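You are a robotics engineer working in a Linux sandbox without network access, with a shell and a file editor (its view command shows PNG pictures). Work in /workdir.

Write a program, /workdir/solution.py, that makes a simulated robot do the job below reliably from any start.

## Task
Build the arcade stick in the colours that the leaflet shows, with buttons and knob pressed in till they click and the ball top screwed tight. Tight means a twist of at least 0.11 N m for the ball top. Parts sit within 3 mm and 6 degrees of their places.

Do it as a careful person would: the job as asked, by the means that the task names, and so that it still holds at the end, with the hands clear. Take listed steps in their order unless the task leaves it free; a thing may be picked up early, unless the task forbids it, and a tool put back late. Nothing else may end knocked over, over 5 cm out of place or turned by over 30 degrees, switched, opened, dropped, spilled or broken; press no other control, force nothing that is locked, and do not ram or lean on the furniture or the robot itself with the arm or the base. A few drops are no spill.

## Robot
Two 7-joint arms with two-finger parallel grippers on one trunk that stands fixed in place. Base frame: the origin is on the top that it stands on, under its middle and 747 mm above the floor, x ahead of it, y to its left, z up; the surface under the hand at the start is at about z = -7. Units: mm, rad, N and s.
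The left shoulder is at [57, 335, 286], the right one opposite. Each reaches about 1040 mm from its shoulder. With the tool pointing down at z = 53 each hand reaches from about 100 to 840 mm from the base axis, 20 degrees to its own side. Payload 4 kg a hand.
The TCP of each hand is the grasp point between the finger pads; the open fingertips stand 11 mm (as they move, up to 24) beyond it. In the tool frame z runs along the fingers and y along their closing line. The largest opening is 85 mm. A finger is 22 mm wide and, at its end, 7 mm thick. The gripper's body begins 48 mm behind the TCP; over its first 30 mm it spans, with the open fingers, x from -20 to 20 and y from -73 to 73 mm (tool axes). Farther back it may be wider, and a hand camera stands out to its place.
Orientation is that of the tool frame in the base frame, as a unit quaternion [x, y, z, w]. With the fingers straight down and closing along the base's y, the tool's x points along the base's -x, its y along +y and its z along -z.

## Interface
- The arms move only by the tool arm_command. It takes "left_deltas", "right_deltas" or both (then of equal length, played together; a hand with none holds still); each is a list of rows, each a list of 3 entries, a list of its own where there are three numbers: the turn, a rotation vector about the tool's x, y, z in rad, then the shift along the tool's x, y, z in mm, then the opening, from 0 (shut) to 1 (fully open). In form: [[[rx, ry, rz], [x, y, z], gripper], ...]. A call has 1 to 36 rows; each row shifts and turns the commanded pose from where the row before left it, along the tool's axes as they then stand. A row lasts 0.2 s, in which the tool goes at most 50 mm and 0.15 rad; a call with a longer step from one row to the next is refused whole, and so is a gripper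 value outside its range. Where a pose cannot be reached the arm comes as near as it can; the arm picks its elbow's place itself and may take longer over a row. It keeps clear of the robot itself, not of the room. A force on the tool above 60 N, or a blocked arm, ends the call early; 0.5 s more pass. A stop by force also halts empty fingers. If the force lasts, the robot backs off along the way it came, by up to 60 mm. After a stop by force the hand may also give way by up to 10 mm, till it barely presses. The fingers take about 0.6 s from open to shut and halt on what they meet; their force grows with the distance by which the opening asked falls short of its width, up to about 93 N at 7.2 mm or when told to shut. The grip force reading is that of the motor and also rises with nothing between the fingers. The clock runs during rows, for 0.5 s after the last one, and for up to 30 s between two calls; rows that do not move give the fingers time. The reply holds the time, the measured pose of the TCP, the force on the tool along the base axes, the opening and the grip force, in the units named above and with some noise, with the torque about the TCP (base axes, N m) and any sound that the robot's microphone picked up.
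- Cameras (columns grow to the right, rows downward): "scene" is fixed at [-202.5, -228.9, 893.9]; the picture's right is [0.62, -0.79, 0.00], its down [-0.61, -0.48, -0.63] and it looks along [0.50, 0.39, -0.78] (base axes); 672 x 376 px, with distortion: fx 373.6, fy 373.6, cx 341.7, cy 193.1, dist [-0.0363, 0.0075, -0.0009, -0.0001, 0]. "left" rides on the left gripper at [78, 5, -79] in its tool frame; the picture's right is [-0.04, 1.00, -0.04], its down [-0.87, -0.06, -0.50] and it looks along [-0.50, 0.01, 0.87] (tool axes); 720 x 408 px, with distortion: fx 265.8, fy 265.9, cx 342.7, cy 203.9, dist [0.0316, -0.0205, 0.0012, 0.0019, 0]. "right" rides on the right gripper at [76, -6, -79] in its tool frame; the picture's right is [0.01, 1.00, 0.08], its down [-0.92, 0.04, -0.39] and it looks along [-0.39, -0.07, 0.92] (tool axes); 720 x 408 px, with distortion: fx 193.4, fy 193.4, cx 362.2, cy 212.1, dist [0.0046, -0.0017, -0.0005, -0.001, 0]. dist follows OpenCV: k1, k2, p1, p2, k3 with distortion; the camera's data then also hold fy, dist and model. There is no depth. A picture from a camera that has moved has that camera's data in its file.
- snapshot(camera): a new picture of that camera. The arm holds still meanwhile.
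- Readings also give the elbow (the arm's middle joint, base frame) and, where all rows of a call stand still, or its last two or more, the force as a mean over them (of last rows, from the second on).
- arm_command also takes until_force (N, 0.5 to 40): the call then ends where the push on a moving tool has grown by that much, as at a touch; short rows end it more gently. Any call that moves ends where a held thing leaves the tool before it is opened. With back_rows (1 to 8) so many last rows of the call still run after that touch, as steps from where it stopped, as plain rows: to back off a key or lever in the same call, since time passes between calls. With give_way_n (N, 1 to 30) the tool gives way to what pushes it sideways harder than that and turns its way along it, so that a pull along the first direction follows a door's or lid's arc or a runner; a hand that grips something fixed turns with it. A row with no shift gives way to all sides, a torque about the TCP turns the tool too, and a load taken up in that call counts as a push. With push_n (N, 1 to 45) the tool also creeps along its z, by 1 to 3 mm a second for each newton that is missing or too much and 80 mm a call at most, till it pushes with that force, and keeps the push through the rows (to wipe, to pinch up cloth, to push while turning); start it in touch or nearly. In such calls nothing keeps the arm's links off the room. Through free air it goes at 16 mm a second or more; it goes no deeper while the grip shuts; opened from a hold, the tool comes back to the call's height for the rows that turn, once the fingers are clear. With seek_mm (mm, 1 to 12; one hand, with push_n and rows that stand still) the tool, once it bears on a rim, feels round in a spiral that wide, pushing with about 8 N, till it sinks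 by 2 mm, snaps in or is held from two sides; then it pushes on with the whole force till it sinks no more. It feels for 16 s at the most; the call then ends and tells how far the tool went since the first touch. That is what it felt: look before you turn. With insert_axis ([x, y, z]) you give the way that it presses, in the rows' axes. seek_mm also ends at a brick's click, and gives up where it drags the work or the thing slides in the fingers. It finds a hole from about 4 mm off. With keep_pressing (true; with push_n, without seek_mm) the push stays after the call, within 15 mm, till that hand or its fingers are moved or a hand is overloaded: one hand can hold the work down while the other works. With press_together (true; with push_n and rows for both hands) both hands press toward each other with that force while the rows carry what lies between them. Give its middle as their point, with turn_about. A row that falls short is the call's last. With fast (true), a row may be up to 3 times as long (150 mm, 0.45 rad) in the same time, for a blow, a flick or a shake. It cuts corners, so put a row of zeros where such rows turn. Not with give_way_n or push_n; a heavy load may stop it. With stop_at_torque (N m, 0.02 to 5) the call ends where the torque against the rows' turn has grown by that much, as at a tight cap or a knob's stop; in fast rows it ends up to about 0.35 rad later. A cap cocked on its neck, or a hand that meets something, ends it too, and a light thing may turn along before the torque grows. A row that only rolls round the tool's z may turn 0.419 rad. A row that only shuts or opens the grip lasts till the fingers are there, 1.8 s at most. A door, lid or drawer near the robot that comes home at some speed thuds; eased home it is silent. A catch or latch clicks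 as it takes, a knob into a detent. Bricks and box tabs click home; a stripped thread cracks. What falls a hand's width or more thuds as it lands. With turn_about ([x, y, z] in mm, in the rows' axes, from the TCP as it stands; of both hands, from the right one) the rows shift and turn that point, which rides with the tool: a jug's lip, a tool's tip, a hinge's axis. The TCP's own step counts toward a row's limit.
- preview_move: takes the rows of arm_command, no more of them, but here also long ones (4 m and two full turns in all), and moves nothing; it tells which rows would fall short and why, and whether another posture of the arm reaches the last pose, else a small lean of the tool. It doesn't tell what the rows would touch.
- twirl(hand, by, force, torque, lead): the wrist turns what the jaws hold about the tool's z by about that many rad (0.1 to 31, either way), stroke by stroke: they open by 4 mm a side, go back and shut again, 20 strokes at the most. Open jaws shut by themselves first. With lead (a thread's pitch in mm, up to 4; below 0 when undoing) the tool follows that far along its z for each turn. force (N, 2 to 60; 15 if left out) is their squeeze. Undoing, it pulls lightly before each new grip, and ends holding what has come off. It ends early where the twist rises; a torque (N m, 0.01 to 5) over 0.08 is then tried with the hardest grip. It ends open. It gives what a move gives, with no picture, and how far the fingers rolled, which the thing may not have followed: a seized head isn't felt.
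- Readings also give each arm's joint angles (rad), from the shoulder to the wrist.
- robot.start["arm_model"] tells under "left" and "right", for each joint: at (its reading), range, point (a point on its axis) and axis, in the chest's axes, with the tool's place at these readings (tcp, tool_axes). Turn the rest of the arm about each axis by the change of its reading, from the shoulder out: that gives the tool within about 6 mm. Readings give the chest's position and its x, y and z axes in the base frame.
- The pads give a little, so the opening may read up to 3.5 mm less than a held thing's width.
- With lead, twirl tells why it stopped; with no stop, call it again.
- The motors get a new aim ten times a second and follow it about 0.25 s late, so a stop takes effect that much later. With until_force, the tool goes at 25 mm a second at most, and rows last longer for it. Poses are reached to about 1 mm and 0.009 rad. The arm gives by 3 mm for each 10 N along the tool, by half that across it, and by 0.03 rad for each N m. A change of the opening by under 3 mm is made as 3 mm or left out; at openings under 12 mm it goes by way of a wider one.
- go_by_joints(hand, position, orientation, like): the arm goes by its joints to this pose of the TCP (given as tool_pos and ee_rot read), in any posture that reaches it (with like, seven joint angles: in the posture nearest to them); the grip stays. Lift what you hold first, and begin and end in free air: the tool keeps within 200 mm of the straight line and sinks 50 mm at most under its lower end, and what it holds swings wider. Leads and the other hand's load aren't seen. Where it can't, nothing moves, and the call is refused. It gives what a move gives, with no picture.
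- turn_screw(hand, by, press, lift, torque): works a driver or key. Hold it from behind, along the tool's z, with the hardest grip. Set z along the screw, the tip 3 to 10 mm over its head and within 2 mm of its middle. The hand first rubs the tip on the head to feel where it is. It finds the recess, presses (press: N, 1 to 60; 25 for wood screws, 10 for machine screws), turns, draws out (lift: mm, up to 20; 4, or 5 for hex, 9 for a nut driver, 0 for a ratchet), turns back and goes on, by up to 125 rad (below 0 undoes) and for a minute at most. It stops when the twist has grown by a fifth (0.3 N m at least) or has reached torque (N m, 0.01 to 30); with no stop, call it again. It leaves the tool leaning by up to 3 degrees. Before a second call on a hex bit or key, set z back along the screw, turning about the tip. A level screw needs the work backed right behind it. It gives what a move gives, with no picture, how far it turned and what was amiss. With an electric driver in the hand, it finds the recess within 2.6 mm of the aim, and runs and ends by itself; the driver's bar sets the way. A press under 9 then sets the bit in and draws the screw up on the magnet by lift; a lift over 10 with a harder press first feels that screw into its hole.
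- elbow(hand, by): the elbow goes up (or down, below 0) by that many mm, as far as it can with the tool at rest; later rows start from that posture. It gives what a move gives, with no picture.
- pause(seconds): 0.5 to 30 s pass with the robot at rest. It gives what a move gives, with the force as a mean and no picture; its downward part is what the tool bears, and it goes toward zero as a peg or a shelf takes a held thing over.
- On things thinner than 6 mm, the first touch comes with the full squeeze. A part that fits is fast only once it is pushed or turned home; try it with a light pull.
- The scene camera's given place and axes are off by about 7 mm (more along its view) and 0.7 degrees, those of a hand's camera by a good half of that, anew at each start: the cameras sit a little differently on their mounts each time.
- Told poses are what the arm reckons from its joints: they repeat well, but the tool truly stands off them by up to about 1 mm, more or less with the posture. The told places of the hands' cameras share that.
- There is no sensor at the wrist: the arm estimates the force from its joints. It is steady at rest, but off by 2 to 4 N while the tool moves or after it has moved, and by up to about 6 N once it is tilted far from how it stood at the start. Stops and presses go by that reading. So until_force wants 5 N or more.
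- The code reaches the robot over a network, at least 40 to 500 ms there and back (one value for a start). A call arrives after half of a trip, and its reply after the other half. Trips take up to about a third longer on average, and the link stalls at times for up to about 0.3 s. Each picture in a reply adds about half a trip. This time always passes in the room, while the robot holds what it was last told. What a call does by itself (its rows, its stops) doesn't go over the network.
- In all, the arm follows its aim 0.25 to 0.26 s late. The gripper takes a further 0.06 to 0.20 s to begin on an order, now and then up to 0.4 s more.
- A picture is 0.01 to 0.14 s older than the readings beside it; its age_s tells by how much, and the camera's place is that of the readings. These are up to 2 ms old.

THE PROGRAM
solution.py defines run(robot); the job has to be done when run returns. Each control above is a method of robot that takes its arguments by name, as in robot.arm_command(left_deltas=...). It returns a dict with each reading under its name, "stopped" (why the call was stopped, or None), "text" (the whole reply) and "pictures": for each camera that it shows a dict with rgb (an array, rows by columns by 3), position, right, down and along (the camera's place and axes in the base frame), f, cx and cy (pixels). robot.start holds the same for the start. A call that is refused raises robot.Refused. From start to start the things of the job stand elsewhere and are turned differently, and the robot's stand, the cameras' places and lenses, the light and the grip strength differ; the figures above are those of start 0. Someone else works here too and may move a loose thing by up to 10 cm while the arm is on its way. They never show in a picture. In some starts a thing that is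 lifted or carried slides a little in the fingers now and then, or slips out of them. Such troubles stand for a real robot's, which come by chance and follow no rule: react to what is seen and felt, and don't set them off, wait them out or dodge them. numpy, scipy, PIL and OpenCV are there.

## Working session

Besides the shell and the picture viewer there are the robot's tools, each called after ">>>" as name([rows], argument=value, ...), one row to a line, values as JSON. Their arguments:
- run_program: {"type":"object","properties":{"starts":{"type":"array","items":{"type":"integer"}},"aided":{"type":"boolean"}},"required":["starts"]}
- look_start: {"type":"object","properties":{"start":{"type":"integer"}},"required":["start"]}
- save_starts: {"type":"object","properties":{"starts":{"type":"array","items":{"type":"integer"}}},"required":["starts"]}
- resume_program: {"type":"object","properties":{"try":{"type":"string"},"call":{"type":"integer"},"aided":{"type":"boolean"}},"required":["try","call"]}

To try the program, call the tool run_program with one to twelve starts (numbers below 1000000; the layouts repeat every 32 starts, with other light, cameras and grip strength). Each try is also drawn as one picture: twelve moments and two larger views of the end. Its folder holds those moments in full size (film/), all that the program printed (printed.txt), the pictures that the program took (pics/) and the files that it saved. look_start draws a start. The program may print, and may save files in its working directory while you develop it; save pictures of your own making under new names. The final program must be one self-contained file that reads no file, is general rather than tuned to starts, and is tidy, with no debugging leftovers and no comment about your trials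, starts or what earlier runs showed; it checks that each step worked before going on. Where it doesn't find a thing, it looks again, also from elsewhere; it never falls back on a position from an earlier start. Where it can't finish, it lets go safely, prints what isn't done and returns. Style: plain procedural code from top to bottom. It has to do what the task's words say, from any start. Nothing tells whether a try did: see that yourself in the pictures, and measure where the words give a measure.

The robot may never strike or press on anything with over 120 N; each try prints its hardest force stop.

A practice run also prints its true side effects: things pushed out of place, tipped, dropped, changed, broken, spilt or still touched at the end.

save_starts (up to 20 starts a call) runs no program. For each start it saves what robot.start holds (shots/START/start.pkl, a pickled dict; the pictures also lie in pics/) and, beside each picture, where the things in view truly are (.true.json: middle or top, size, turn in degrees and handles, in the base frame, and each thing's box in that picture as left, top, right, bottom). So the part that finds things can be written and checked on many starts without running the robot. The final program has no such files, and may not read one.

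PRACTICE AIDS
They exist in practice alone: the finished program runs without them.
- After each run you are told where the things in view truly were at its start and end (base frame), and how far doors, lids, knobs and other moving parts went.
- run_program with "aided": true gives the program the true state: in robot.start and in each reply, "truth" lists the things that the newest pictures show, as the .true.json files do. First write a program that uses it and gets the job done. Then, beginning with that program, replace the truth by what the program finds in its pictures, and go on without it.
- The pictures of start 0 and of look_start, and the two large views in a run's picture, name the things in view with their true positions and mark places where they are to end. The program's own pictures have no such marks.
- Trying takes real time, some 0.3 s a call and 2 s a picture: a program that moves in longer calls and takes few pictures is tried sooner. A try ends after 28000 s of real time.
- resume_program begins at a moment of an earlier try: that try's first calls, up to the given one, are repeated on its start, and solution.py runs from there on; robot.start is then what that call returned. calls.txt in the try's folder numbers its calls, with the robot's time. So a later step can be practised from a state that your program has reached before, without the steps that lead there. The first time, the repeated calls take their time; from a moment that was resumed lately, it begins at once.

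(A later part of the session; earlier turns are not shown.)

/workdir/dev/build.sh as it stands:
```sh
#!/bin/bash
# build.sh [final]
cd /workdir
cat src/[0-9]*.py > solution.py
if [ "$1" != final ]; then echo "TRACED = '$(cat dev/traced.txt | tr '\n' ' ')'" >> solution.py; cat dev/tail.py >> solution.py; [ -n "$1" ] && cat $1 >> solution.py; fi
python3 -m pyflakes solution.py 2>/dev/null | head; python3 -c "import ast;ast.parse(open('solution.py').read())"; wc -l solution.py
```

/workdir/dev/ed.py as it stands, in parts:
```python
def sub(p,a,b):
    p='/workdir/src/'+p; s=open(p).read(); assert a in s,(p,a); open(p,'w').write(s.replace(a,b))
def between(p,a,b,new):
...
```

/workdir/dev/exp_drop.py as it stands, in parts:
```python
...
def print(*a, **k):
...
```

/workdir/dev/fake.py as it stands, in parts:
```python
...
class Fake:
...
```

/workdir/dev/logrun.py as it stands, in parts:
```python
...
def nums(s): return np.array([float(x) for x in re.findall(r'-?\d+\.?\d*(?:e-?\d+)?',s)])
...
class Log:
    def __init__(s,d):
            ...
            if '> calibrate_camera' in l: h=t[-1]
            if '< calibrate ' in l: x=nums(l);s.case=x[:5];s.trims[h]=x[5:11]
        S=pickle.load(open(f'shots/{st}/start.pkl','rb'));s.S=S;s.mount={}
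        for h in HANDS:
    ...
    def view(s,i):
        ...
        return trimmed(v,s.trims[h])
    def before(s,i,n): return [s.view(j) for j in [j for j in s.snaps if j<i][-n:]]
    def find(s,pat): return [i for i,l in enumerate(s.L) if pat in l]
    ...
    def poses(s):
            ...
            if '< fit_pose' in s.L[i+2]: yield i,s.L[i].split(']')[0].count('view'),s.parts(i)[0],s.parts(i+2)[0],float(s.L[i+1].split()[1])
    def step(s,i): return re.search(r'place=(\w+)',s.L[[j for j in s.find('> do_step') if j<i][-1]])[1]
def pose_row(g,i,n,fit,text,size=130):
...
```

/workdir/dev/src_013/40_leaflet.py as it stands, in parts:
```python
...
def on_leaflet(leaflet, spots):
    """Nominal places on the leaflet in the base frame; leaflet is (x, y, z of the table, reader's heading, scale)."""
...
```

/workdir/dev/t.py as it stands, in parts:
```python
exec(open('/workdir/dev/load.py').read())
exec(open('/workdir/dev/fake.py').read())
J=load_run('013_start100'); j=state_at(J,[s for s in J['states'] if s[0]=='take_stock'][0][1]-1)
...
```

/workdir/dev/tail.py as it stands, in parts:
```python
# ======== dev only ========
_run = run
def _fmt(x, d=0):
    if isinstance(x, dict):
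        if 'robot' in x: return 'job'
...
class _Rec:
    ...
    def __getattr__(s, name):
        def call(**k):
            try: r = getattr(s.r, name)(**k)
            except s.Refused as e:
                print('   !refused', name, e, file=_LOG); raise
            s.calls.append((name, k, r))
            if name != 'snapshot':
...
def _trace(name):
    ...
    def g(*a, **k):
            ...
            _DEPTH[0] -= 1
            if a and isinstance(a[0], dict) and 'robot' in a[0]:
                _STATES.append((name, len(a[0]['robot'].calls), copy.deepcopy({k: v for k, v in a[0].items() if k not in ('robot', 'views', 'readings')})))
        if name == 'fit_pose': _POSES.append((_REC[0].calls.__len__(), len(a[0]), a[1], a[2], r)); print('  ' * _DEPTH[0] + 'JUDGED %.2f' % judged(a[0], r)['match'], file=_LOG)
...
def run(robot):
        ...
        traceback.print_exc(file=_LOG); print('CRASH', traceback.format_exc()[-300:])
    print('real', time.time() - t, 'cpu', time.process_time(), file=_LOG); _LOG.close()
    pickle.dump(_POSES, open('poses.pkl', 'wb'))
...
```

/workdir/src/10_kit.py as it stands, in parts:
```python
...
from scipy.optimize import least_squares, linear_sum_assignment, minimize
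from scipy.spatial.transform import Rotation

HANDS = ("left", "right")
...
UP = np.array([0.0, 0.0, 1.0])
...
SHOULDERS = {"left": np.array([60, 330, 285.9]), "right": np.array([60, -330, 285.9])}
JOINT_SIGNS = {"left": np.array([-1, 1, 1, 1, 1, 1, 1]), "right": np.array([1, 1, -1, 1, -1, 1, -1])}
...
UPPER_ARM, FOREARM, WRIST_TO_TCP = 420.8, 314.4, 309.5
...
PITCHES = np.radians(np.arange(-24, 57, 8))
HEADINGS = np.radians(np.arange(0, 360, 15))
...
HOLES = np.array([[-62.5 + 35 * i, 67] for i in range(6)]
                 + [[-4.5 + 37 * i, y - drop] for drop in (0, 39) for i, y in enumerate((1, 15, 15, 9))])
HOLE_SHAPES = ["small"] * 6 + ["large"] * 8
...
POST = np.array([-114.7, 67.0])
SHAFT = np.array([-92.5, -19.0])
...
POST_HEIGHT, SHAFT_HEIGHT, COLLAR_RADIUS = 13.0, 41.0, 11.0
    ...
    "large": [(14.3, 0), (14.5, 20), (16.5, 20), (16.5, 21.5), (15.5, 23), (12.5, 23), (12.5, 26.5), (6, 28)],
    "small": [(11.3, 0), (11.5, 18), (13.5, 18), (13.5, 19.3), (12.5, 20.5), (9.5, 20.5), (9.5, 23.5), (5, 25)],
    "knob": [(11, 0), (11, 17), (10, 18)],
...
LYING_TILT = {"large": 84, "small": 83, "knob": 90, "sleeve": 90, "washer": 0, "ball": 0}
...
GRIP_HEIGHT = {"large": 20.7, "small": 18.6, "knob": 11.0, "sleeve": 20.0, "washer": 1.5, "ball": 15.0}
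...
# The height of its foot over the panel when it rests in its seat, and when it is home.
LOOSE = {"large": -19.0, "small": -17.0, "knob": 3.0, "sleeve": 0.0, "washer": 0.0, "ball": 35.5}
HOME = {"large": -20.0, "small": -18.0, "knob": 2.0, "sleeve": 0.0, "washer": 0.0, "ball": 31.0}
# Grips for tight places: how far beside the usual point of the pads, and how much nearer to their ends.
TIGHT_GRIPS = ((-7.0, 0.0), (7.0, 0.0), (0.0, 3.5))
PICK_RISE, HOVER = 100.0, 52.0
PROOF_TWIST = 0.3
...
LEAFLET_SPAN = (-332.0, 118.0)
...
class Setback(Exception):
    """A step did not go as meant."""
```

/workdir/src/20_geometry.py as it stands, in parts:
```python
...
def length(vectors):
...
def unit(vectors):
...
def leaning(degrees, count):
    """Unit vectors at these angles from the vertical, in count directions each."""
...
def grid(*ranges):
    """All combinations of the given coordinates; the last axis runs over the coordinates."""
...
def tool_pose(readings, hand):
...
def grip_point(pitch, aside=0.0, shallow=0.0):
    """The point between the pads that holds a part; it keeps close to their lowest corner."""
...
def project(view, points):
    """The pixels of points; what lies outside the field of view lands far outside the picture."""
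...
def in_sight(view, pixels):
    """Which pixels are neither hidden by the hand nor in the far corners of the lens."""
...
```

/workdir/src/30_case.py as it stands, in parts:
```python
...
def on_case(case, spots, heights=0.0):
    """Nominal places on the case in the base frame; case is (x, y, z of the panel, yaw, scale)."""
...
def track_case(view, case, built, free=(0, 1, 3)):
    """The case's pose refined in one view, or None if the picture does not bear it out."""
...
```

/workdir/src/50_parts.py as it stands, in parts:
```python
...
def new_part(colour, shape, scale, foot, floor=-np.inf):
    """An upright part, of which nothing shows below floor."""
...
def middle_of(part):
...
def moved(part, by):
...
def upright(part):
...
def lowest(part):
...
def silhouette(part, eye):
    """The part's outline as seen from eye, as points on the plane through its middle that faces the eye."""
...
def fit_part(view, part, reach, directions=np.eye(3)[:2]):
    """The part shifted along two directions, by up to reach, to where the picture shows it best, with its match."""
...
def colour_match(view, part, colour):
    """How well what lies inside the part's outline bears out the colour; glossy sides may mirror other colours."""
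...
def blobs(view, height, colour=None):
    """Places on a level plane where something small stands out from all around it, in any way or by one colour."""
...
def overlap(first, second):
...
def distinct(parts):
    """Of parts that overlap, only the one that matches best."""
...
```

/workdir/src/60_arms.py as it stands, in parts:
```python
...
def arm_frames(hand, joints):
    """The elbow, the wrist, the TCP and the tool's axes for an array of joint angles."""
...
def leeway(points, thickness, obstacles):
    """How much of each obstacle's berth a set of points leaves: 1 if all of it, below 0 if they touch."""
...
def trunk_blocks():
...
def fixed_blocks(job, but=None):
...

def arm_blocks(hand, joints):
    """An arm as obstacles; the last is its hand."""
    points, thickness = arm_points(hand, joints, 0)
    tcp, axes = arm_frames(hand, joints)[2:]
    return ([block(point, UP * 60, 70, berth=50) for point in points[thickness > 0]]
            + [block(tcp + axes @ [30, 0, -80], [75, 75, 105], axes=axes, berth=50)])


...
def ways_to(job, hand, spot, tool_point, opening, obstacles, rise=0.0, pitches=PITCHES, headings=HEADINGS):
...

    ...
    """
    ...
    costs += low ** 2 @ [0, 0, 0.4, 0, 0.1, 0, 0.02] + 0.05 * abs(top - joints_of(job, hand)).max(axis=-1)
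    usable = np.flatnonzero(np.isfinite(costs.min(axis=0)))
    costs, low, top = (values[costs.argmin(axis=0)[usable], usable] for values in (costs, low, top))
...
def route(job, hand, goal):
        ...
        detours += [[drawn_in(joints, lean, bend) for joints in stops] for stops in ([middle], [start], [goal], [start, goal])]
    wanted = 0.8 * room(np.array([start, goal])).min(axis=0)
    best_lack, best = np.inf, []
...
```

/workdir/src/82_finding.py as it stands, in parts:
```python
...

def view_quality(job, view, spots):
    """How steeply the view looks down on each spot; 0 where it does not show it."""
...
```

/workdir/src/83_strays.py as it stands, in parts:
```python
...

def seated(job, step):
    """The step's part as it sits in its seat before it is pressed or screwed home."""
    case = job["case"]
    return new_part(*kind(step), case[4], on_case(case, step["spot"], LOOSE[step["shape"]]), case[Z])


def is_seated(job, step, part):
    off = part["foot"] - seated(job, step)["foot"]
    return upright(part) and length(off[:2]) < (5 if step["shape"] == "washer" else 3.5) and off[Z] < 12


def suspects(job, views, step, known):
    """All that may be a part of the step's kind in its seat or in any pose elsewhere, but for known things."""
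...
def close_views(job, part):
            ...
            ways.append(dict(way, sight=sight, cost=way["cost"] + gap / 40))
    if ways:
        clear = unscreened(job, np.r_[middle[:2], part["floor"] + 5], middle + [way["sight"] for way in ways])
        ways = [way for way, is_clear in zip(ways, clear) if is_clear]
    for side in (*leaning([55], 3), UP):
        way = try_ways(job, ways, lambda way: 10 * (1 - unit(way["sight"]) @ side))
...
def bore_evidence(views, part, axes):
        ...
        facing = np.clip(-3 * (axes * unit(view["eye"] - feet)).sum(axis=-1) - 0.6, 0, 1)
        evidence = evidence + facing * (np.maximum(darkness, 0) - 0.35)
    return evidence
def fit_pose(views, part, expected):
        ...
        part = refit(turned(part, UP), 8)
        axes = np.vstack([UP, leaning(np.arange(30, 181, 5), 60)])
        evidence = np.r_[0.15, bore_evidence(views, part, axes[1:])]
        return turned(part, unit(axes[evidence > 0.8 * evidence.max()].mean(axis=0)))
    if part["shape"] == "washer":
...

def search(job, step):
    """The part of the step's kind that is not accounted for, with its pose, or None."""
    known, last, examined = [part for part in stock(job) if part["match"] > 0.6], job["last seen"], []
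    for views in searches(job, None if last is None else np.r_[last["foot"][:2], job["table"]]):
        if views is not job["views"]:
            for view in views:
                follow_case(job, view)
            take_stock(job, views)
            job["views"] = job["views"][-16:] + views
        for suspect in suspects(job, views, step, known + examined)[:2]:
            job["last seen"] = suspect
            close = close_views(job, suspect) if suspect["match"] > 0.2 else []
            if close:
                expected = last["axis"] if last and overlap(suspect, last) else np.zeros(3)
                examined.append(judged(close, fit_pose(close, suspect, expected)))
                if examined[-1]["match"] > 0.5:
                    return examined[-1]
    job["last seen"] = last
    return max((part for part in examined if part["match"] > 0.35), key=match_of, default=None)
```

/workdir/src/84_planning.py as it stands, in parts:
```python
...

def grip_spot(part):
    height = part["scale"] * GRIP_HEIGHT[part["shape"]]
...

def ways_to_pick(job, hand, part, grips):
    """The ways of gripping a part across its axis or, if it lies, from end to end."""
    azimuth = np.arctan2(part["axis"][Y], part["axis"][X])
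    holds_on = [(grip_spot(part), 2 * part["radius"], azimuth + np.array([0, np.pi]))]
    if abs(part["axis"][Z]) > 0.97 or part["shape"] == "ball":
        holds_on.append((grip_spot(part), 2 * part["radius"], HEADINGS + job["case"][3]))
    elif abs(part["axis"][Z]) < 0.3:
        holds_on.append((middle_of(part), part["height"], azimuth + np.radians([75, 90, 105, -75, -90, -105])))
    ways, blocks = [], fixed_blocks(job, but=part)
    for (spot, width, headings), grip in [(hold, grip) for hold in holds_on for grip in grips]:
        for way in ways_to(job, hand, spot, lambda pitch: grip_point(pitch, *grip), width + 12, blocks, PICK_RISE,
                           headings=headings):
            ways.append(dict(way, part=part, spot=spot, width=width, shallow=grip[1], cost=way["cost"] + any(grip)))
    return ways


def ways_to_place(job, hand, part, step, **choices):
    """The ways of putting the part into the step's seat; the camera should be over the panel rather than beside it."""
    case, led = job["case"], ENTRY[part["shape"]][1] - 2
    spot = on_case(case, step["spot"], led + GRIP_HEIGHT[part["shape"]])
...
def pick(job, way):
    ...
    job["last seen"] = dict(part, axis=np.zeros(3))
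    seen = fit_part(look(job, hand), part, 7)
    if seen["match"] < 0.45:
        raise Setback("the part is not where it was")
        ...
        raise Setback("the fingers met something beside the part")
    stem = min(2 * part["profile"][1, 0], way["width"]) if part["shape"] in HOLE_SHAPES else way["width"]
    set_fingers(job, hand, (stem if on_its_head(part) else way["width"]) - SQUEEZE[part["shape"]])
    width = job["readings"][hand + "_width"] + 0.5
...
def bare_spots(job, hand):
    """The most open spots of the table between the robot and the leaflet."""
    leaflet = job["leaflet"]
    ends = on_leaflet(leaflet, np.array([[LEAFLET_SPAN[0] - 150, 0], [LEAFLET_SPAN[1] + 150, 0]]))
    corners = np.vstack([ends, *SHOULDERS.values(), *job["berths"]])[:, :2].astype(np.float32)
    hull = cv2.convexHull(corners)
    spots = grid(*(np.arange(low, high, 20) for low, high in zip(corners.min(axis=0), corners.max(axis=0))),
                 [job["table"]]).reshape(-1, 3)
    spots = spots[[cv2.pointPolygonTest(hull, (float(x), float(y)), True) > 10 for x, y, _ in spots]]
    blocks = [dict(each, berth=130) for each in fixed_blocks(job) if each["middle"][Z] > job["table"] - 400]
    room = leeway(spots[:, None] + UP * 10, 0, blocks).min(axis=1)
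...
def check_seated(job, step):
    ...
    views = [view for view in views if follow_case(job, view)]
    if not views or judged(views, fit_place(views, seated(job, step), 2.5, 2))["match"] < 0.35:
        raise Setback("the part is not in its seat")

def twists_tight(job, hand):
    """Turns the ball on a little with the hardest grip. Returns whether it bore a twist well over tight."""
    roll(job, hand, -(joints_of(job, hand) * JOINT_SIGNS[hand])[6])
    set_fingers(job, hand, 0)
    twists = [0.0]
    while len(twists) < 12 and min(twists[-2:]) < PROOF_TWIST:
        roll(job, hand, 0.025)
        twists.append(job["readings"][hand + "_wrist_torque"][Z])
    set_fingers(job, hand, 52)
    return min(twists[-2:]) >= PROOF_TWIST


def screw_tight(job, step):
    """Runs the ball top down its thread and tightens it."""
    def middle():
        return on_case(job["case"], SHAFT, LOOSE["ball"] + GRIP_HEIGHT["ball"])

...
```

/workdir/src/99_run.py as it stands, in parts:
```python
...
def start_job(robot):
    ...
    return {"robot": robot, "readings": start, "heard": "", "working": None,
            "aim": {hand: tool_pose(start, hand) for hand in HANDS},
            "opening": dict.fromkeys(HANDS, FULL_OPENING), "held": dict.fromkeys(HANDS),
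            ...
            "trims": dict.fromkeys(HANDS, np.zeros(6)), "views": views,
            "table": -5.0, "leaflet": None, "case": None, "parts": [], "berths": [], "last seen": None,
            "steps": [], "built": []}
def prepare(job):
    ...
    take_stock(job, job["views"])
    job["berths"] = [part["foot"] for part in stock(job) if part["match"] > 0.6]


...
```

View /workdir/dev/a.png

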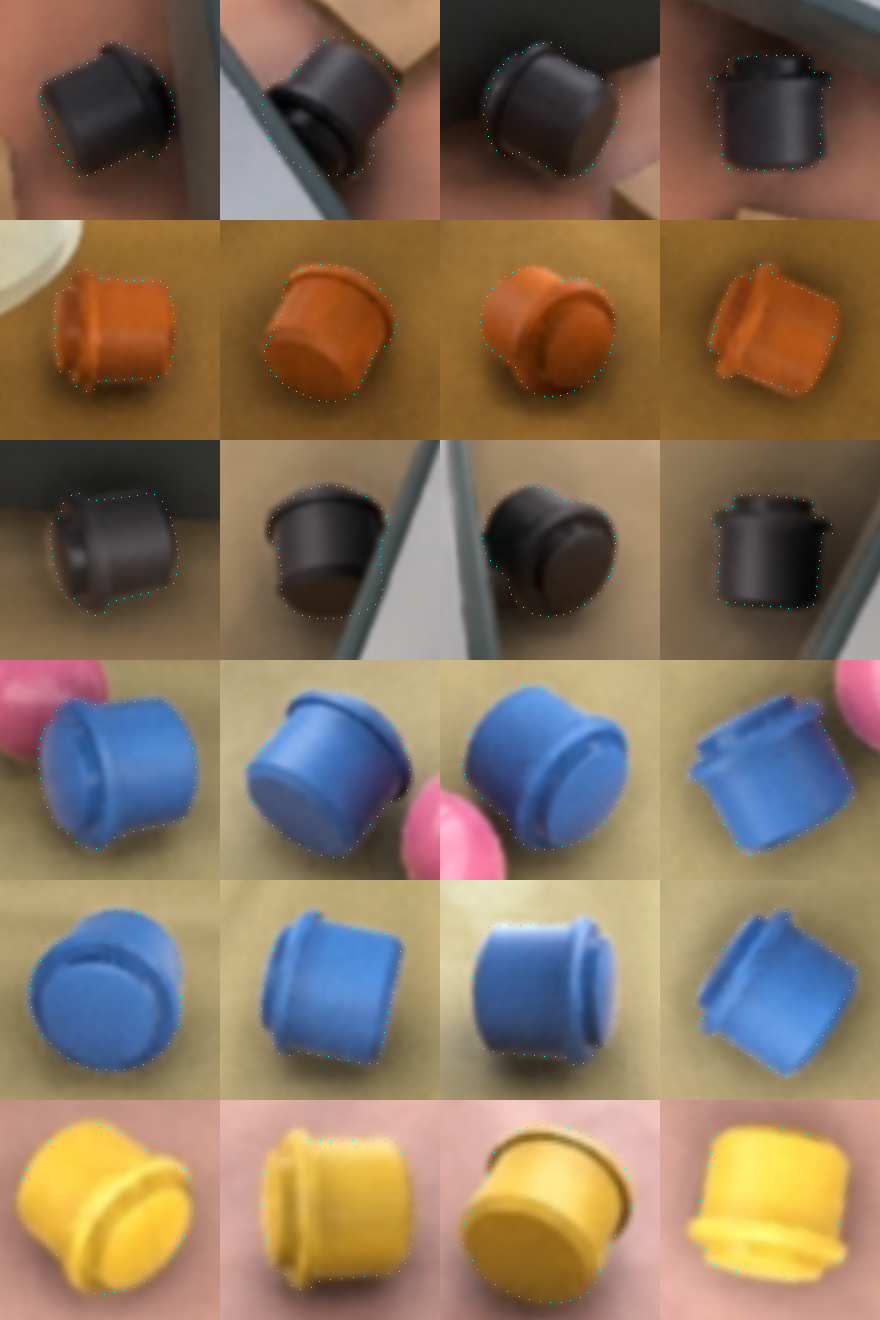

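```bash
cd /workdir && cp -r src dev/src_016 && cat dev/ed.py && cat > /tmp/e.py <<'E'
exec(open('/workdir/dev/ed.py').read())
import os;os.chdir('/workdir')
def rep(f,a,b):
    f='/workdir/src/'+f;s=open(f).read();assert s.count(a)==1,(f,a,s.count(a));open(f,'w').write(s.replace(a,b))
def func(f,name,new):
    import re
    f='/workdir/src/'+f;s=open(f).read();m=re.search(r'^def %s\(.*?(?=^\n\n|\Z)'%name,s,re.S|re.M);assert m,name
    open(f,'w').write(s[:m.start()]+new.strip('\n')+'\n'+s[m.end():] if new else s[:m.start()]+s[m.end()+2:])
E
cp /tmp/e.py dev/ed2.py; sed -i 1d dev/ed2.py
cat > /tmp/e.py <<'E'
exec(open('/workdir/dev/ed2.py').read())
rep('10_kit.py','[(11.3, 0), (11.5, 18), (13.5, 18), (13.5, 19.3), (12.5, 20.5), (9.5, 20.5), (9.5, 23.5), (5, 25)]','[(11, 0), (11.6, 17), (13.5, 17), (13.5, 18.3), (12.5, 19.5), (9.2, 19.5), (9.2, 23), (5, 24)]')
rep('10_kit.py','LOOSE = {"large": -19.0, "small": -17.0','LOOSE = {"large": -19.0, "small": -16.0')
rep('10_kit.py','HOME = {"large": -20.0, "small": -18.0','HOME = {"large": -20.0, "small": -17.0')
rep('10_kit.py','from scipy.spatial.transform','from scipy.spatial import ConvexHull\nfrom scipy.spatial.transform')
rep('60_arms.py','def arm_blocks(','''def off_area(job, spots):
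    """How far spots lie outside the work area, beyond which other people's things may stand."""
    return (spots[..., :2] @ job["area"][:, :2].T + job["area"][:, 2]).max(axis=-1)


def arm_blocks(''')
rep('60_arms.py','''    usable = np.flatnonzero''','''    costs += np.maximum(off_area(job, np.array([tcp, tcp - WRIST_TO_TCP * axes[..., Z]])).max(axis=0) - 80, 0) / 50
    usable = np.flatnonzero''')
rep('60_arms.py','''    wanted = 0.8''','''    detours += [job["trail"][hand][-1:-count:-1] for count in (2, 3, 4)]
    wanted = 0.8''')
rep('70_moves.py','''        tcp, axes = arm_frames(hand, joints)[2:]
        try:''','''        tcp, axes = arm_frames(hand, joints)[2:]
        job["trail"][hand].append(joints_of(job, hand))
        try:''')
rep('99_run.py','''"parts": [], "berths": [], "last seen": None,''','''"area": np.zeros((1, 3)), "parts": [], "last seen": None,''')
rep('99_run.py','''            "aim": {hand: tool_pose(start, hand) for hand in HANDS},''','''            "aim": {hand: tool_pose(start, hand) for hand in HANDS}, "trail": {hand: [] for hand in HANDS},''')
rep('99_run.py','''    job["berths"] = [part["foot"] for part in stock(job) if part["match"] > 0.6]
''','''    ends = on_leaflet(job["leaflet"], np.array([[LEAFLET_SPAN[0] - 150, 0], [LEAFLET_SPAN[1] + 150, 0]]))
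    corners = [*ends, *SHOULDERS.values(), *(part["foot"] for part in stock(job) if part["match"] > 0.6)]
    job["area"] = ConvexHull(np.array(corners)[:, :2]).equations
''')
rep('84_planning.py','''    """The most open spots of the table between the robot and the leaflet."""
    leaflet = job["leaflet"]
    ends = on_leaflet(leaflet, np.array([[LEAFLET_SPAN[0] - 150, 0], [LEAFLET_SPAN[1] + 150, 0]]))
    corners = np.vstack([ends, *SHOULDERS.values(), *job["berths"]])[:, :2].astype(np.float32)
    hull = cv2.convexHull(corners)
    spots = grid(*(np.arange(low, high, 20) for low, high in zip(corners.min(axis=0), corners.max(axis=0))),
                 [job["table"]]).reshape(-1, 3)
    spots = spots[[cv2.pointPolygonTest(hull, (float(x), float(y)), True) > 10 for x, y, _ in spots]]
''','''    """The most open spots of the work area."""
    spots = grid(np.arange(0, 800, 20), np.arange(-800, 800, 20), [job["table"]]).reshape(-1, 3)
    spots = spots[off_area(job, spots) < -10]
''')
func('84_planning.py','twists_tight','''
def twists_tight(job, hand):
    """Turns the ball on a little with the hardest grip. Returns whether it bore a twist well over tight."""
    def twist_after(angle):
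        roll(job, hand, angle)
        return job["readings"][hand + "_wrist_torque"][Z]

    roll(job, hand, -(joints_of(job, hand) * JOINT_SIGNS[hand])[6])
    idle = np.mean([twist_after(0.025) for _ in range(3)])
    set_fingers(job, hand, 0)
    twists = [0.0]
    while len(twists) < 12 and min(twists[-2:]) < PROOF_TWIST:
        twists.append(twist_after(0.025) - idle)
    set_fingers(job, hand, 52)
    return min(twists[-2:]) >= PROOF_TWIST
''')
func('84_planning.py','grip_spot','''
def stem_width(part):
    return 2 * (part["profile"][1, 0] if part["shape"] in HOLE_SHAPES else part["radius"])


def grip_spot(part):
    height = part["scale"] * GRIP_HEIGHT[part["shape"]]
    spot = part["foot"] + part["axis"] * (part["height"] - height if on_its_head(part) else height)
    return np.r_[spot[:2], max(spot[Z], part["floor"] + 2)]


def in_full_view(job, part, eyes):
    """Whether nothing large hides the part's lower half from each of the eyes."""
    return unscreened(job, np.r_[middle_of(part)[:2], max(lowest(part), part["floor"]) + 3], eyes)
''')
func('84_planning.py','ways_to_pick','''
def ways_to_pick(job, hand, part, grips):
    """The ways of gripping a part across its axis or, if it lies, from end to end; best with the camera seeing it."""
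    across = np.arctan2(part["axis"][Y], part["axis"][X]) + np.array([0, np.pi])
    holds_on = [(grip_spot(part), 2 * part["radius"], across)]
    if abs(part["axis"][Z]) > 0.97 or part["shape"] == "ball":
        holds_on.append((grip_spot(part), 2 * part["radius"], HEADINGS + job["case"][3]))
    elif abs(part["axis"][Z]) < 0.3:
        holds_on.append((part["foot"] + 11 * part["axis"], 2 * part["radius"], across))
        holds_on.append((middle_of(part), part["height"], np.add.outer(across, np.radians([75, 90, 105])).ravel()))
    ways, blocks = [], fixed_blocks(job, but=part)
    for (spot, width, headings), grip in [(hold, grip) for hold in holds_on for grip in grips]:
        for way in ways_to(job, hand, spot, lambda pitch: grip_point(pitch, *grip), width + 12, blocks, PICK_RISE,
                           headings=headings):
            ways.append(dict(way, part=part, spot=spot, width=width, shallow=grip[1], cost=way["cost"] + any(grip)))
    eyes = np.reshape([way["spot"] + way["offset"] + way["axes"] @ job["eyes"][hand] for way in ways], (-1, 3))
    return [dict(way, sighted=sighted, cost=way["cost"] + 2 * (not sighted))
            for way, sighted in zip(ways, in_full_view(job, part, eyes + UP * PICK_RISE))]
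''')
rep('84_planning.py','''    seen = fit_part(look(job, hand), part, 7)
    if seen["match"] < 0.45:''','''    seen = fit_part(look(job, hand), part, 7 if upright(part) else 2) if way["sighted"] else part
    if seen["match"] < min(0.45, 0.7 * part["match"]):''')
rep('84_planning.py','''    stem = min(2 * part["profile"][1, 0], way["width"]) if part["shape"] in HOLE_SHAPES else way["width"]
''','''    stem = min(stem_width(part), way["width"])
''')
rep('83_strays.py','''    if ways:
        clear = unscreened(job, np.r_[middle[:2], part["floor"] + 5], middle + [way["sight"] for way in ways])
        ways = [way for way, is_clear in zip(ways, clear) if is_clear]
''','''    eyes = middle + np.reshape([way["sight"] for way in ways], (-1, 3))
    ways = [way for way, sighted in zip(ways, in_full_view(job, part, eyes)) if sighted]
''')
s=open('src/84_planning.py').read();import re
m=re.search(r'^def in_full_view.*?\n\n\n',s,re.S|re.M);open('src/84_planning.py','w').write(s.replace(m[0],''))
rep('82_finding.py','def view_quality(',m[0]+'def view_quality(')
rep('83_strays.py','facing * (np.maximum(darkness, 0) - 0.35)','facing * (np.maximum(darkness, 0) - 0.45)')
rep('83_strays.py','''        axes = np.vstack([UP, leaning(np.arange(30, 181, 5), 60)])
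        evidence = np.r_[0.15, bore_evidence(views, part, axes[1:])]
''','''        hidden = expected if expected[Z] > 0.3 else UP
        axes = np.vstack([hidden, leaning(np.arange(30, 181, 5), 60)])
        evidence = np.r_[0.15, bore_evidence(views, part, axes[1:])]
''')
E
python3 /tmp/e.py && cat > /tmp/a.py <<'E'
exec(open('/workdir/dev/load.py').read());exec(open('/workdir/dev/logrun.py').read())
G={st:Log(f'016_start{st}') for st in (0,2,3,4,5,6)}
g=G[5]
for i,n,sus,fit,j in g.poses():
    if fit['shape']=='ball':
        axes=leaning(np.arange(30,181,5),60);e=bore_evidence(g.before(i,n),fit,axes);print(i,e.max().round(2),end='; ')
print()
# sleeve seated vs bare, black button seated vs empty hole
for st,g in G.items():
    case=g.case;res={'bare':[],'sleeve':[],'black':[],'empty':[]}
    t_sl=(g.find('> check_seated')+[1e9])[0];t_end=(g.find('place=washer')+[1e9])[0];t2=g.find('do_step {place=3')[0];t4=(g.find('do_step {place=4')+[1e9])[0]
    J=[j for j in g.snaps if 100<j<t_end]
    for j in J[::max(1,len(J)//260)]:
        v=g.view(j)
        if length(v['eye']-case[:3])>330: continue
        c=track_case(v,case,range(14) if j>t_sl else range(3))
        if c is None: continue
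        def sc(p):
            if not in_sight(v,project(v,silhouette(p,v['eye']))).all(): return None
            f=judged([v],fit_place([v],p,1.5));return f['match']+.1
        p=seated({'case':c},{'colour':'black','shape':'sleeve','spot':SHAFT})
        if unit(v['eye']-p['foot'])[2]<.85:
            a=sc(p);b=sc(dict(p,profile=np.array([(11,0),(11,.2),(6.7,.2),(6.7,29)])*c[4]))
            if a is not None and b is not None: res['sleeve' if j>t_sl else 'bare'].append((a,b))
        if t2<j<t4:
            for k,h in (('black',2),('empty',4),('empty',5)):
                a=sc(seated({'case':c},{'colour':'black','shape':'small','spot':HOLES[h]}))
                if a is not None and unit(v['eye']-on_case(c,HOLES[h]))[2]>.5: res[k].append((a,gapes(c,[v],HOLES[h])))
    for k,v in res.items():
        if v: v=np.array(v);print(st,k,len(v),np.percentile(v[:,0],[5,50,95]),np.percentile(v[:,1],[5,50,95]) if k in('bare','sleeve') else v[:,1].mean().round(2))
E
time python3 /tmp/a.py
```

```text
def sub(p,a,b):
    p='/workdir/src/'+p; s=open(p).read(); assert a in s,(p,a); open(p,'w').write(s.replace(a,b))
def between(p,a,b,new):
    p='/workdir/src/'+p; s=open(p).read(); i=s.index(a); j=s.index(b,i) if b else len(s); open(p,'w').write(s[:i]+new+s[j:])
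5344 0.34; 5398 0.05; 5454 0.24; 5502 0.8; 5553 0.0; 5634 0.03; 
0 bare 60 [0.01 0.06 0.11] [0.03 0.18 0.38]
0 black 47 [0.81 0.98 0.99] 0.0
0 empty 105 [0.17 0.23 0.38] 0.91
2 bare 23 [0.07 0.12 0.16] [0.22 0.3  0.43]
2 sleeve 10 [0.35 0.37 0.48] [0.77 0.79 0.81]
2 black 44 [0.82 0.96 0.98] 0.0
2 empty 94 [0.18 0.23 0.29] 0.97
3 bare 35 [0.02 0.09 0.15] [0.05 0.18 0.38]
3 black 8 [0.54 0.97 0.99] 0.0
3 empty 20 [0.15 0.22 0.31] 0.85
4 bare 39 [0.07 0.13 0.18] [0.13 0.34 0.49]
4 sleeve 10 [0.32 0.43 0.57] [0.74 0.79 0.81]
4 black 1 [0.99 0.99 0.99] 0.0
4 empty 4 [0.3  0.39 0.46] 1.0
5 bare 20 [0.09 0.13 0.17] [0.16 0.34 0.44]
5 sleeve 12 [0.27 0.38 0.6 ] [0.66 0.75 0.8 ]
5 empty 1 [0.21 0.21 0.21] 0.0
6 bare 35 [0.07 0.14 0.21] [0.21 0.31 0.45]
6 black 3 [0.98 0.98 0.99] 0.0
6 empty 7 [0.22 0.33 0.38] 0.86
real	1m33.437s
user	1m27.088s
sys	0m5.906s
```

```bash
cd /workdir && cat > /tmp/e.py <<'E'
exec(open('/workdir/dev/ed2.py').read())
func('83_strays.py','seated','''
def seated(job, step):
    """The step's part as it looks in its seat before it is pressed or screwed home."""
    case = job["case"]
    part = new_part(*kind(step), case[4], on_case(case, step["spot"], LOOSE[step["shape"]]), case[Z])
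    if step["shape"] == "sleeve":
        part["profile"] = np.vstack([[COLLAR_RADIUS * case[4], 0], part["profile"]])
    return part
''')
func('83_strays.py','suspects','''
def could_lie_at(job, step, spot, floor, taken):
    """Whether a fallen part can have its middle at this spot."""
    near_fall = job["fell at"] is not None and length((spot - job["fell at"])[:2]) < 160
    return ((off_case(job["case"], spot) < 6) == (floor == job["case"][Z]) and (near_fall or off_area(job, spot) < 110)
            and leeway(np.r_[spot[:2], 3][None], 0, trunk_blocks()).min() > 0
            and length((taken - spot)[:, :2]).min() > (2 if step["shape"] == "washer" else 10))


def suspects(job, views, step, known):
    """All that may be a part of the step's kind, in a seat or in any pose elsewhere, but for known things."""
    def best_views(part):
        quality = np.array([view_quality(job, view, part["foot"][None] + UP * part["height"])[0] for view in views])
        return [views[index] for index in np.argsort(-quality)[:3] if quality[index] > 0.5]

    case, starts, found = job["case"], [], []
    holes = [place for place, shape in enumerate(HOLE_SHAPES)
             if shape == step["shape"] and place not in job["built"] and not gapes(case, views, HOLES[place])]
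    taken = np.vstack([on_case(case, [*np.delete(HOLES, holes, axis=0), SHAFT]), *map(middle_of, known)])
    for view, floor in [(view, floor) for view in views for floor in (job["table"], case[Z])]:
        model = new_part(*kind(step), case[4], UP * floor, floor)
        for spot in np.vstack([blobs(view, middle_of(model)[Z], colour) for colour in (None, step["colour"])]):
            part = moved(model, spot - middle_of(model))
            if (could_lie_at(job, step, spot, floor, taken) and colour_match(view, part, step["colour"]) > 0.5
                    and all(length(part["foot"] - earlier["foot"]) > 9 for earlier in starts)):
                starts.append(part)
    axes = [UP, *leaning([90], 8)[:4]] if LYING_TILT[step["shape"]] else [UP]
    for start, shown in [(start, best_views(start)) for start in starts]:
        if shown:
            fits = [fit_place(shown, fit_place(shown, resting(start, axis), 10), 2.5, 6) for axis in axes]
            part = judged(shown, max(fits, key=lambda fit: fit["strength"]))
            if part["match"] > 0.2 and could_lie_at(job, step, middle_of(part), part["floor"], taken):
                found.append(part)
    for spot in HOLES[holes] if step["shape"] in HOLE_SHAPES else [step["spot"]]:
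        part = seated(job, dict(step, spot=spot))
        shown = best_views(part)
        if shown and not any(overlap(part, each) for each in known):
            part = judged(shown, fit_place(shown, part, 1.5))
            if part["match"] > 0.5:
                found.append(part)
    return distinct(found)
''')
rep('83_strays.py','''def could_lie_at(job, step, spot, floor, taken):
    """Whether a fallen part can have its middle at this spot."""
    near_fall = job["fell at"] is not None and length((spot - job["fell at"])[:2]) < 160
    return ((off_case(job["case"], spot) < 6) == (floor == job["case"][Z]) and (near_fall or off_area(job, spot) < 110)
            and leeway(np.r_[spot[:2], 3][None], 0, trunk_blocks()).min() > 0
            and length((taken - spot)[:, :2]).min() > (2 if step["shape"] == "washer" else 10))
''','''def plausible(job, part, taken):
    """Whether a stray part can have got to where this one is, which must be none of the taken spots."""
    spot, last = middle_of(part), job["last seen"]
    within_reach = off_area(job, spot) < 110 or (last is not None and length((spot - last["foot"])[:2]) < 160)
    return (within_reach and (off_case(job["case"], spot) < 6) == (part["floor"] > job["table"])
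            and length((taken - spot)[:, :2]).min() > min(10, part["height"])
            and leeway(np.r_[spot[:2], 3][None], 0, trunk_blocks()).min() > 0)
''')
rep('83_strays.py','could_lie_at(job, step, spot, floor, taken)','plausible(job, part, taken)')
rep('83_strays.py','could_lie_at(job, step, middle_of(part), part["floor"], taken)','plausible(job, part, taken)')
func('83_strays.py','search','''
def search(job, step):
    """The part of the step's kind that is not accounted for, with its pose, or None."""
    known = [part for part in stock(job) if part["match"] > 0.6] + job["given up"]
    last, examined = job["last seen"], []
    for views in searches(job, None if last is None else np.r_[last["foot"][:2], job["table"]]):
        if views is not job["views"]:
            for view in views:
                follow_case(job, view)
            take_stock(job, views)
            job["views"] = (job["views"] + views)[-16:]
        for suspect in suspects(job, views, step, known + examined)[:2]:
            job["last seen"] = suspect
            close = close_views(job, suspect)
            if close:
                expected = last["axis"] if last and overlap(suspect, last) else np.zeros(3)
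                examined.append(judged(close, fit_pose(close, suspect, expected)))
                if examined[-1]["match"] > 0.5:
                    return examined[-1]
        job["last seen"] = last
    return max((part for part in examined if part["match"] > 0.3), key=match_of, default=None)
''')
rep('84_planning.py','2.5, 2))["match"] < 0.35','2.5, 2))["match"] < 0.5')
rep('99_run.py','''"parts": [], "last seen": None,
            "steps"''','''"parts": [],
            "last seen": None, "given up": [], "steps"''')
func('99_run.py','do_step','''
def finish(job, step):
    """Makes the part fast that has been put into its seat."""
    if step["shape"] in ("small", "large", "knob"):
        press_home(job, step)
    else:
        check_seated(job, step)
    if step["shape"] == "ball":
        screw_tight(job, step)
    job["built"].append(step["place"])


def do_step(job, step):
    """Fits the step's part, whatever befalls it on the way. What stays where it is for three tries is given up."""
    def in_stock():
        return [part for part in stock(job) if kind(part) == kind(step)]

    job["last seen"], job["heard"], parts, strays, misses = None, "", in_stock(), [], 0
    for attempt in range(14):
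        try:
            if attempt:
                back_off(job)
            if len(strays) > 2 and all(length(stray["foot"] - strays[-1]["foot"]) < 30 for stray in strays[-3:]):
                job["given up"].append(strays.pop())
            if attempt or not parts:
                stray = search(job, step)
                strays += [stray] if stray else []
                parts = [stray] if stray else in_stock()
                misses += not parts
            if misses > 1:
                break
            if parts and (is_seated(job, step, parts[0]) or bring(job, step, parts)):
                return finish(job, step)
        except Setback as setback:
            print(f"{name_of(step)}: {setback}")
    raise Setback(f"the {name_of(step)} could not be fitted")
''')
s=open('dev/tail.py').read()
s=s.replace("s.calls.append((name, k, r))","s.calls.append((name, k, {a: b for a, b in r.items() if a not in ('pictures', 'text', 'truth')}))")
s=s.replace("        def call(**k):\n","        def call(**k):\n            if _time.time() - _T0 > globals().get('LIMIT', 3000): raise TimeoutError('dev time limit')\n")
s=s.replace("_run = run\n","_run = run\nimport time as _time, resource as _res; _T0 = _time.time()\n")
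s=s.replace("time.process_time(), file","time.process_time(), 'MB', _res.getrusage(0).ru_maxrss // 1024, file")
s=s.replace("('robot', 'views', 'readings')","('robot', 'views', 'readings', 'trail')").replace("and 'robot' in a[0]:","and 'robot' in a[0] and name != 'follow_case':")
open('dev/tail.py','w').write(s)
s=open('dev/logrun.py').read()
s=s.replace("S=pickle.load(open(f'shots/{st}/start.pkl','rb'));","\n        if os.path.exists(f'runs/{d}/rec.pkl') and not d.startswith('016'): s.calls,s.states=pickle.load(open(f'runs/{d}/rec.pkl','rb'));S=s.calls[0][2]\n        else: S=pickle.load(open(f'shots/{st}/start.pkl','rb'))\n        ")
s=s.replace("    def before(","""    def job(s,i):
        n=int([l for l in s.L[:i+1] if l.strip().startswith('#')][-1].split()[0][1:])
        return dict([x for x in s.states if x[1]<=n+1][-1][2],readings=[c[2] for c in s.calls[:n+1] if 'left_tool_pos' in c[2]][-1],trail={h:[] for h in HANDS},views=[])
    def before(""")
open('dev/logrun.py','w').write(s)
E
python3 /tmp/e.py && cat > dev/sum.py <<'E'
exec(open('/workdir/dev/load.py').read());exec(open('/workdir/dev/logrun.py').read())
for d in sorted(glob.glob(f'runs/{sys.argv[1]}*')):
    try: g=Log(d[5:])
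    except Exception as e: print(d,repr(e));continue
    print('==',d[9:],'cal',[float(nums(g.L[i])[-1]) for i in g.find('< calibrate ')],' '.join(x.split('.')[0] for x in g.L[-2].split()),'tight',[g.L[i].split()[-1][0] for i in g.find('< twists')])
    S=g.find('> do_step')+[len(g.L)]
    for a,b in zip(S,S[1:]):
        ev=[]
        for i in range(a,b):
            l=g.L[i]
            if '< search' in l: p=g.parts(i)[0];ev.append('%d:S(%.2f t%d z%d)'%(i,p['match'],np.degrees(np.arccos(p['axis'][2])),lowest(p)-g.table))
            if '> set_down' in l: ev.append('D')
            if '< insert False' in l: ev.append('%d:miss'%i)
            if 'passed its limit' in l and '#' in l: ev.append('%d:FORCE'%i)
            if l.startswith('    !!') and 'FORCED' not in l: ev.append('[%s]'%(l.split("'")[1].replace('the ','').replace('part ','').replace('did ','').replace('arm stopped on its way: stopped','')[:30] if "'" in l else l[:40]))
        if ev: print('  ',g.L[a][17:-1].replace('colour=','').replace('shape=',''),' '.join(ev[:14]),'...'*(len(ev)>14))
E
cat dev/fake.py | head -40; dev/build.sh
```

```text
# kinematic stand-in: checks that planning runs
class Fake:
    class Refused(Exception): pass
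    def __init__(s,n):
        s.start=pickle.load(open(f'shots/{n}/start.pkl','rb')); s.r=dict(s.start); s.n=0; s.travel=0; s.verbose=False
    def go_by_joints(s,hand,position,orientation,like):
        d=abs(np.array(like)-s.r[hand+'_joint angles']).max(); s.travel+=d; s.n+=1
        if s.verbose: print(hand,np.round(position),np.array(like))
        s.r=dict(s.r,**{hand+'_tool_pos':position,hand+'_ee_rot':orientation,hand+'_joint angles':like}); return s.r
    def snapshot(s,camera): return s.start
def fake_job(n):
    robot=Fake(n); start=robot.start
    job = {"robot": robot, "readings": start, "heard": "", "working": None,
           "aim": {hand: tool_pose(start, hand) for hand in HANDS},
           "opening": dict.fromkeys(HANDS, FULL_OPENING), "load": dict.fromkeys(HANDS),
           "trims": dict.fromkeys(HANDS, np.zeros(6)),
           "table": -5.0, "leaflet": None, "case": None, "parts": [], "built": [],
           "views": [make_view(start["pictures"][hand or "scene"], start, hand) for hand in (*HANDS, None)]}
    job["eyes"] = {view["hand"]: (view["eye"] - view["tool"][0]) @ view["tool"][1] for view in job["views"][:2]}
    return job
1741 solution.py
```

```bash
cd /workdir && cat > /tmp/a.py <<'E'
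exec(open('/workdir/dev/load.py').read());exec(open('/workdir/dev/logrun.py').read());exec(open('/workdir/dev/fake.py').read())
for st,ln in ((0,188),(4,934),(4,1445),(5,5263)):
    g=Log(f'016_start{st}');job=start_job(Fake(st));find_leaflet(job);job.update(case=g.case,table=g.table,working='left')
    i=[k for k in g.find('> suspects') if k<ln][-1];V=g.before(i,3)
    job['built']={188:[0],934:[0,2,3,4],1445:list(range(6)),5263:list(range(14))}[ln]
    for v in V: follow_case(job,v)
    job['area']=ConvexHull(np.array([[60,330],[60,-330],[550,-400],[550,550],[100,500]])).equations
    p=g.parts(ln)[0];p['floor']=g.table;job['last seen']=p
    step={'colour':p['colour'],'shape':p['shape'],'place':1,'spot':HOLES[1] if p['shape']=='small' else POST if p['shape']=='knob' else SHAFT}
    t=time.time();S=suspects(job,V,step,[]);print(st,p['foot'],[(s['foot'],round(s['match'],2)) for s in S[:4]],time.time()-t)
    W=[w for h in HANDS for w in ways_to_pick(job,h,p,((0,0),*TIGHT_GRIPS))];W.sort(key=lambda w:w['cost']+tilt_cost(p['axis']@w['axes'],PITCHES))
    print(len(W),[(w['hand'],round(w['cost'],1),round(np.degrees(w['pitch'])),bool(w['sighted']),round(w['width'])) for w in W[:4]])
    job['views']=V;print(len(bare_spots(job,'left')),len(close_views(job,p)),try_ways(job,W) is not None)
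E
time python3 /tmp/a.py
```

```text
0 [391.78   4.24   4.59] [(array([93.44, 34.9 , -9.09]), np.float64(0.86)), (array([186.79, 131.04,  -7.09]), np.float64(0.77)), (array([190.54, 210.42,  -7.09]), np.float64(0.76)), (array([353.8 , 171.01,  42.91]), np.float64(0.39))] 6.5652947425842285
0 []
6 4 False
4 [ 386.77 -260.94   21.96] [(array([ 385.44, -261.63,   16.21]), np.float64(0.31)), (array([ 391.69, -345.52,    4.31]), np.float64(0.22))] 3.6794774532318115
49 [('right', np.float64(4.5), -8, False, 28), ('left', np.float64(4.6), -8, False, 28), ('right', np.float64(2.0), 8, True, 28), ('right', np.float64(5.0), -8, False, 28)]
6 4 True
4 [210.41 -82.06  -1.76] [(array([210.56, -81.74,   0.31]), np.float64(0.54)), (array([389.51,  31.52,  59.14]), np.float64(0.26))] 7.42318868637085
23 [('left', np.float64(1.3), -8, True, 23), ('left', np.float64(1.5), -16, True, 23), ('left', np.float64(1.7), -16, True, 23), ('left', np.float64(1.7), 16, True, 23)]
6 4 True
5 [ 386.52 -225.42   -1.98] [(array([ 388.06, -225.66,   -8.89]), np.float64(0.53)), (array([ 324.59, -166.67,   38.11]), np.float64(0.28)), (array([298.34, -99.17,  42.11]), np.float64(0.22)), (array([ 391.47, -136.04,   40.11]), np.float64(0.22))] 2.397812604904175
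25 [('left', np.float64(2.0), 0, True, 37), ('left', np.float64(2.0), -8, True, 37), ('right', np.float64(2.6), 8, True, 37), ('right', np.float64(2.7), 0, True, 37)]
6 4 True
real	0m46.238s
user	0m44.762s
sys	0m2.773s
```

```bash
cd /workdir && cat > /tmp/e.py <<'E'
exec(open('/workdir/dev/ed2.py').read())
rep('84_planning.py','''        holds_on.append((part["foot"] + 11 * part["axis"], 2 * part["radius"], across))
        holds_on.append((middle_of(part), part["height"], np.add.outer(across, np.radians([75, 90, 105])).ravel()))
''','''        askew = np.add.outer(across, np.radians([-18, 0, 18])).ravel()
        holds_on += [(part["foot"] + 11 * part["axis"], 2 * part["radius"], askew),
                     (middle_of(part), part["height"], askew + np.pi / 2)]
''')
E
python3 /tmp/e.py; sed -i 's/((0,188),(4,934),(4,1445),(5,5263))/((0,188),)/' /tmp/a.py; python3 /tmp/a.py | tail -2; dev/build.sh
```

```text
30 [('left', np.float64(2.2), 8, True, 27), ('right', np.float64(2.5), 8, True, 27), ('left', np.float64(1.4), 16, True, 27), ('right', np.float64(1.7), 16, True, 27)]
6 4 True
1742 solution.py
```

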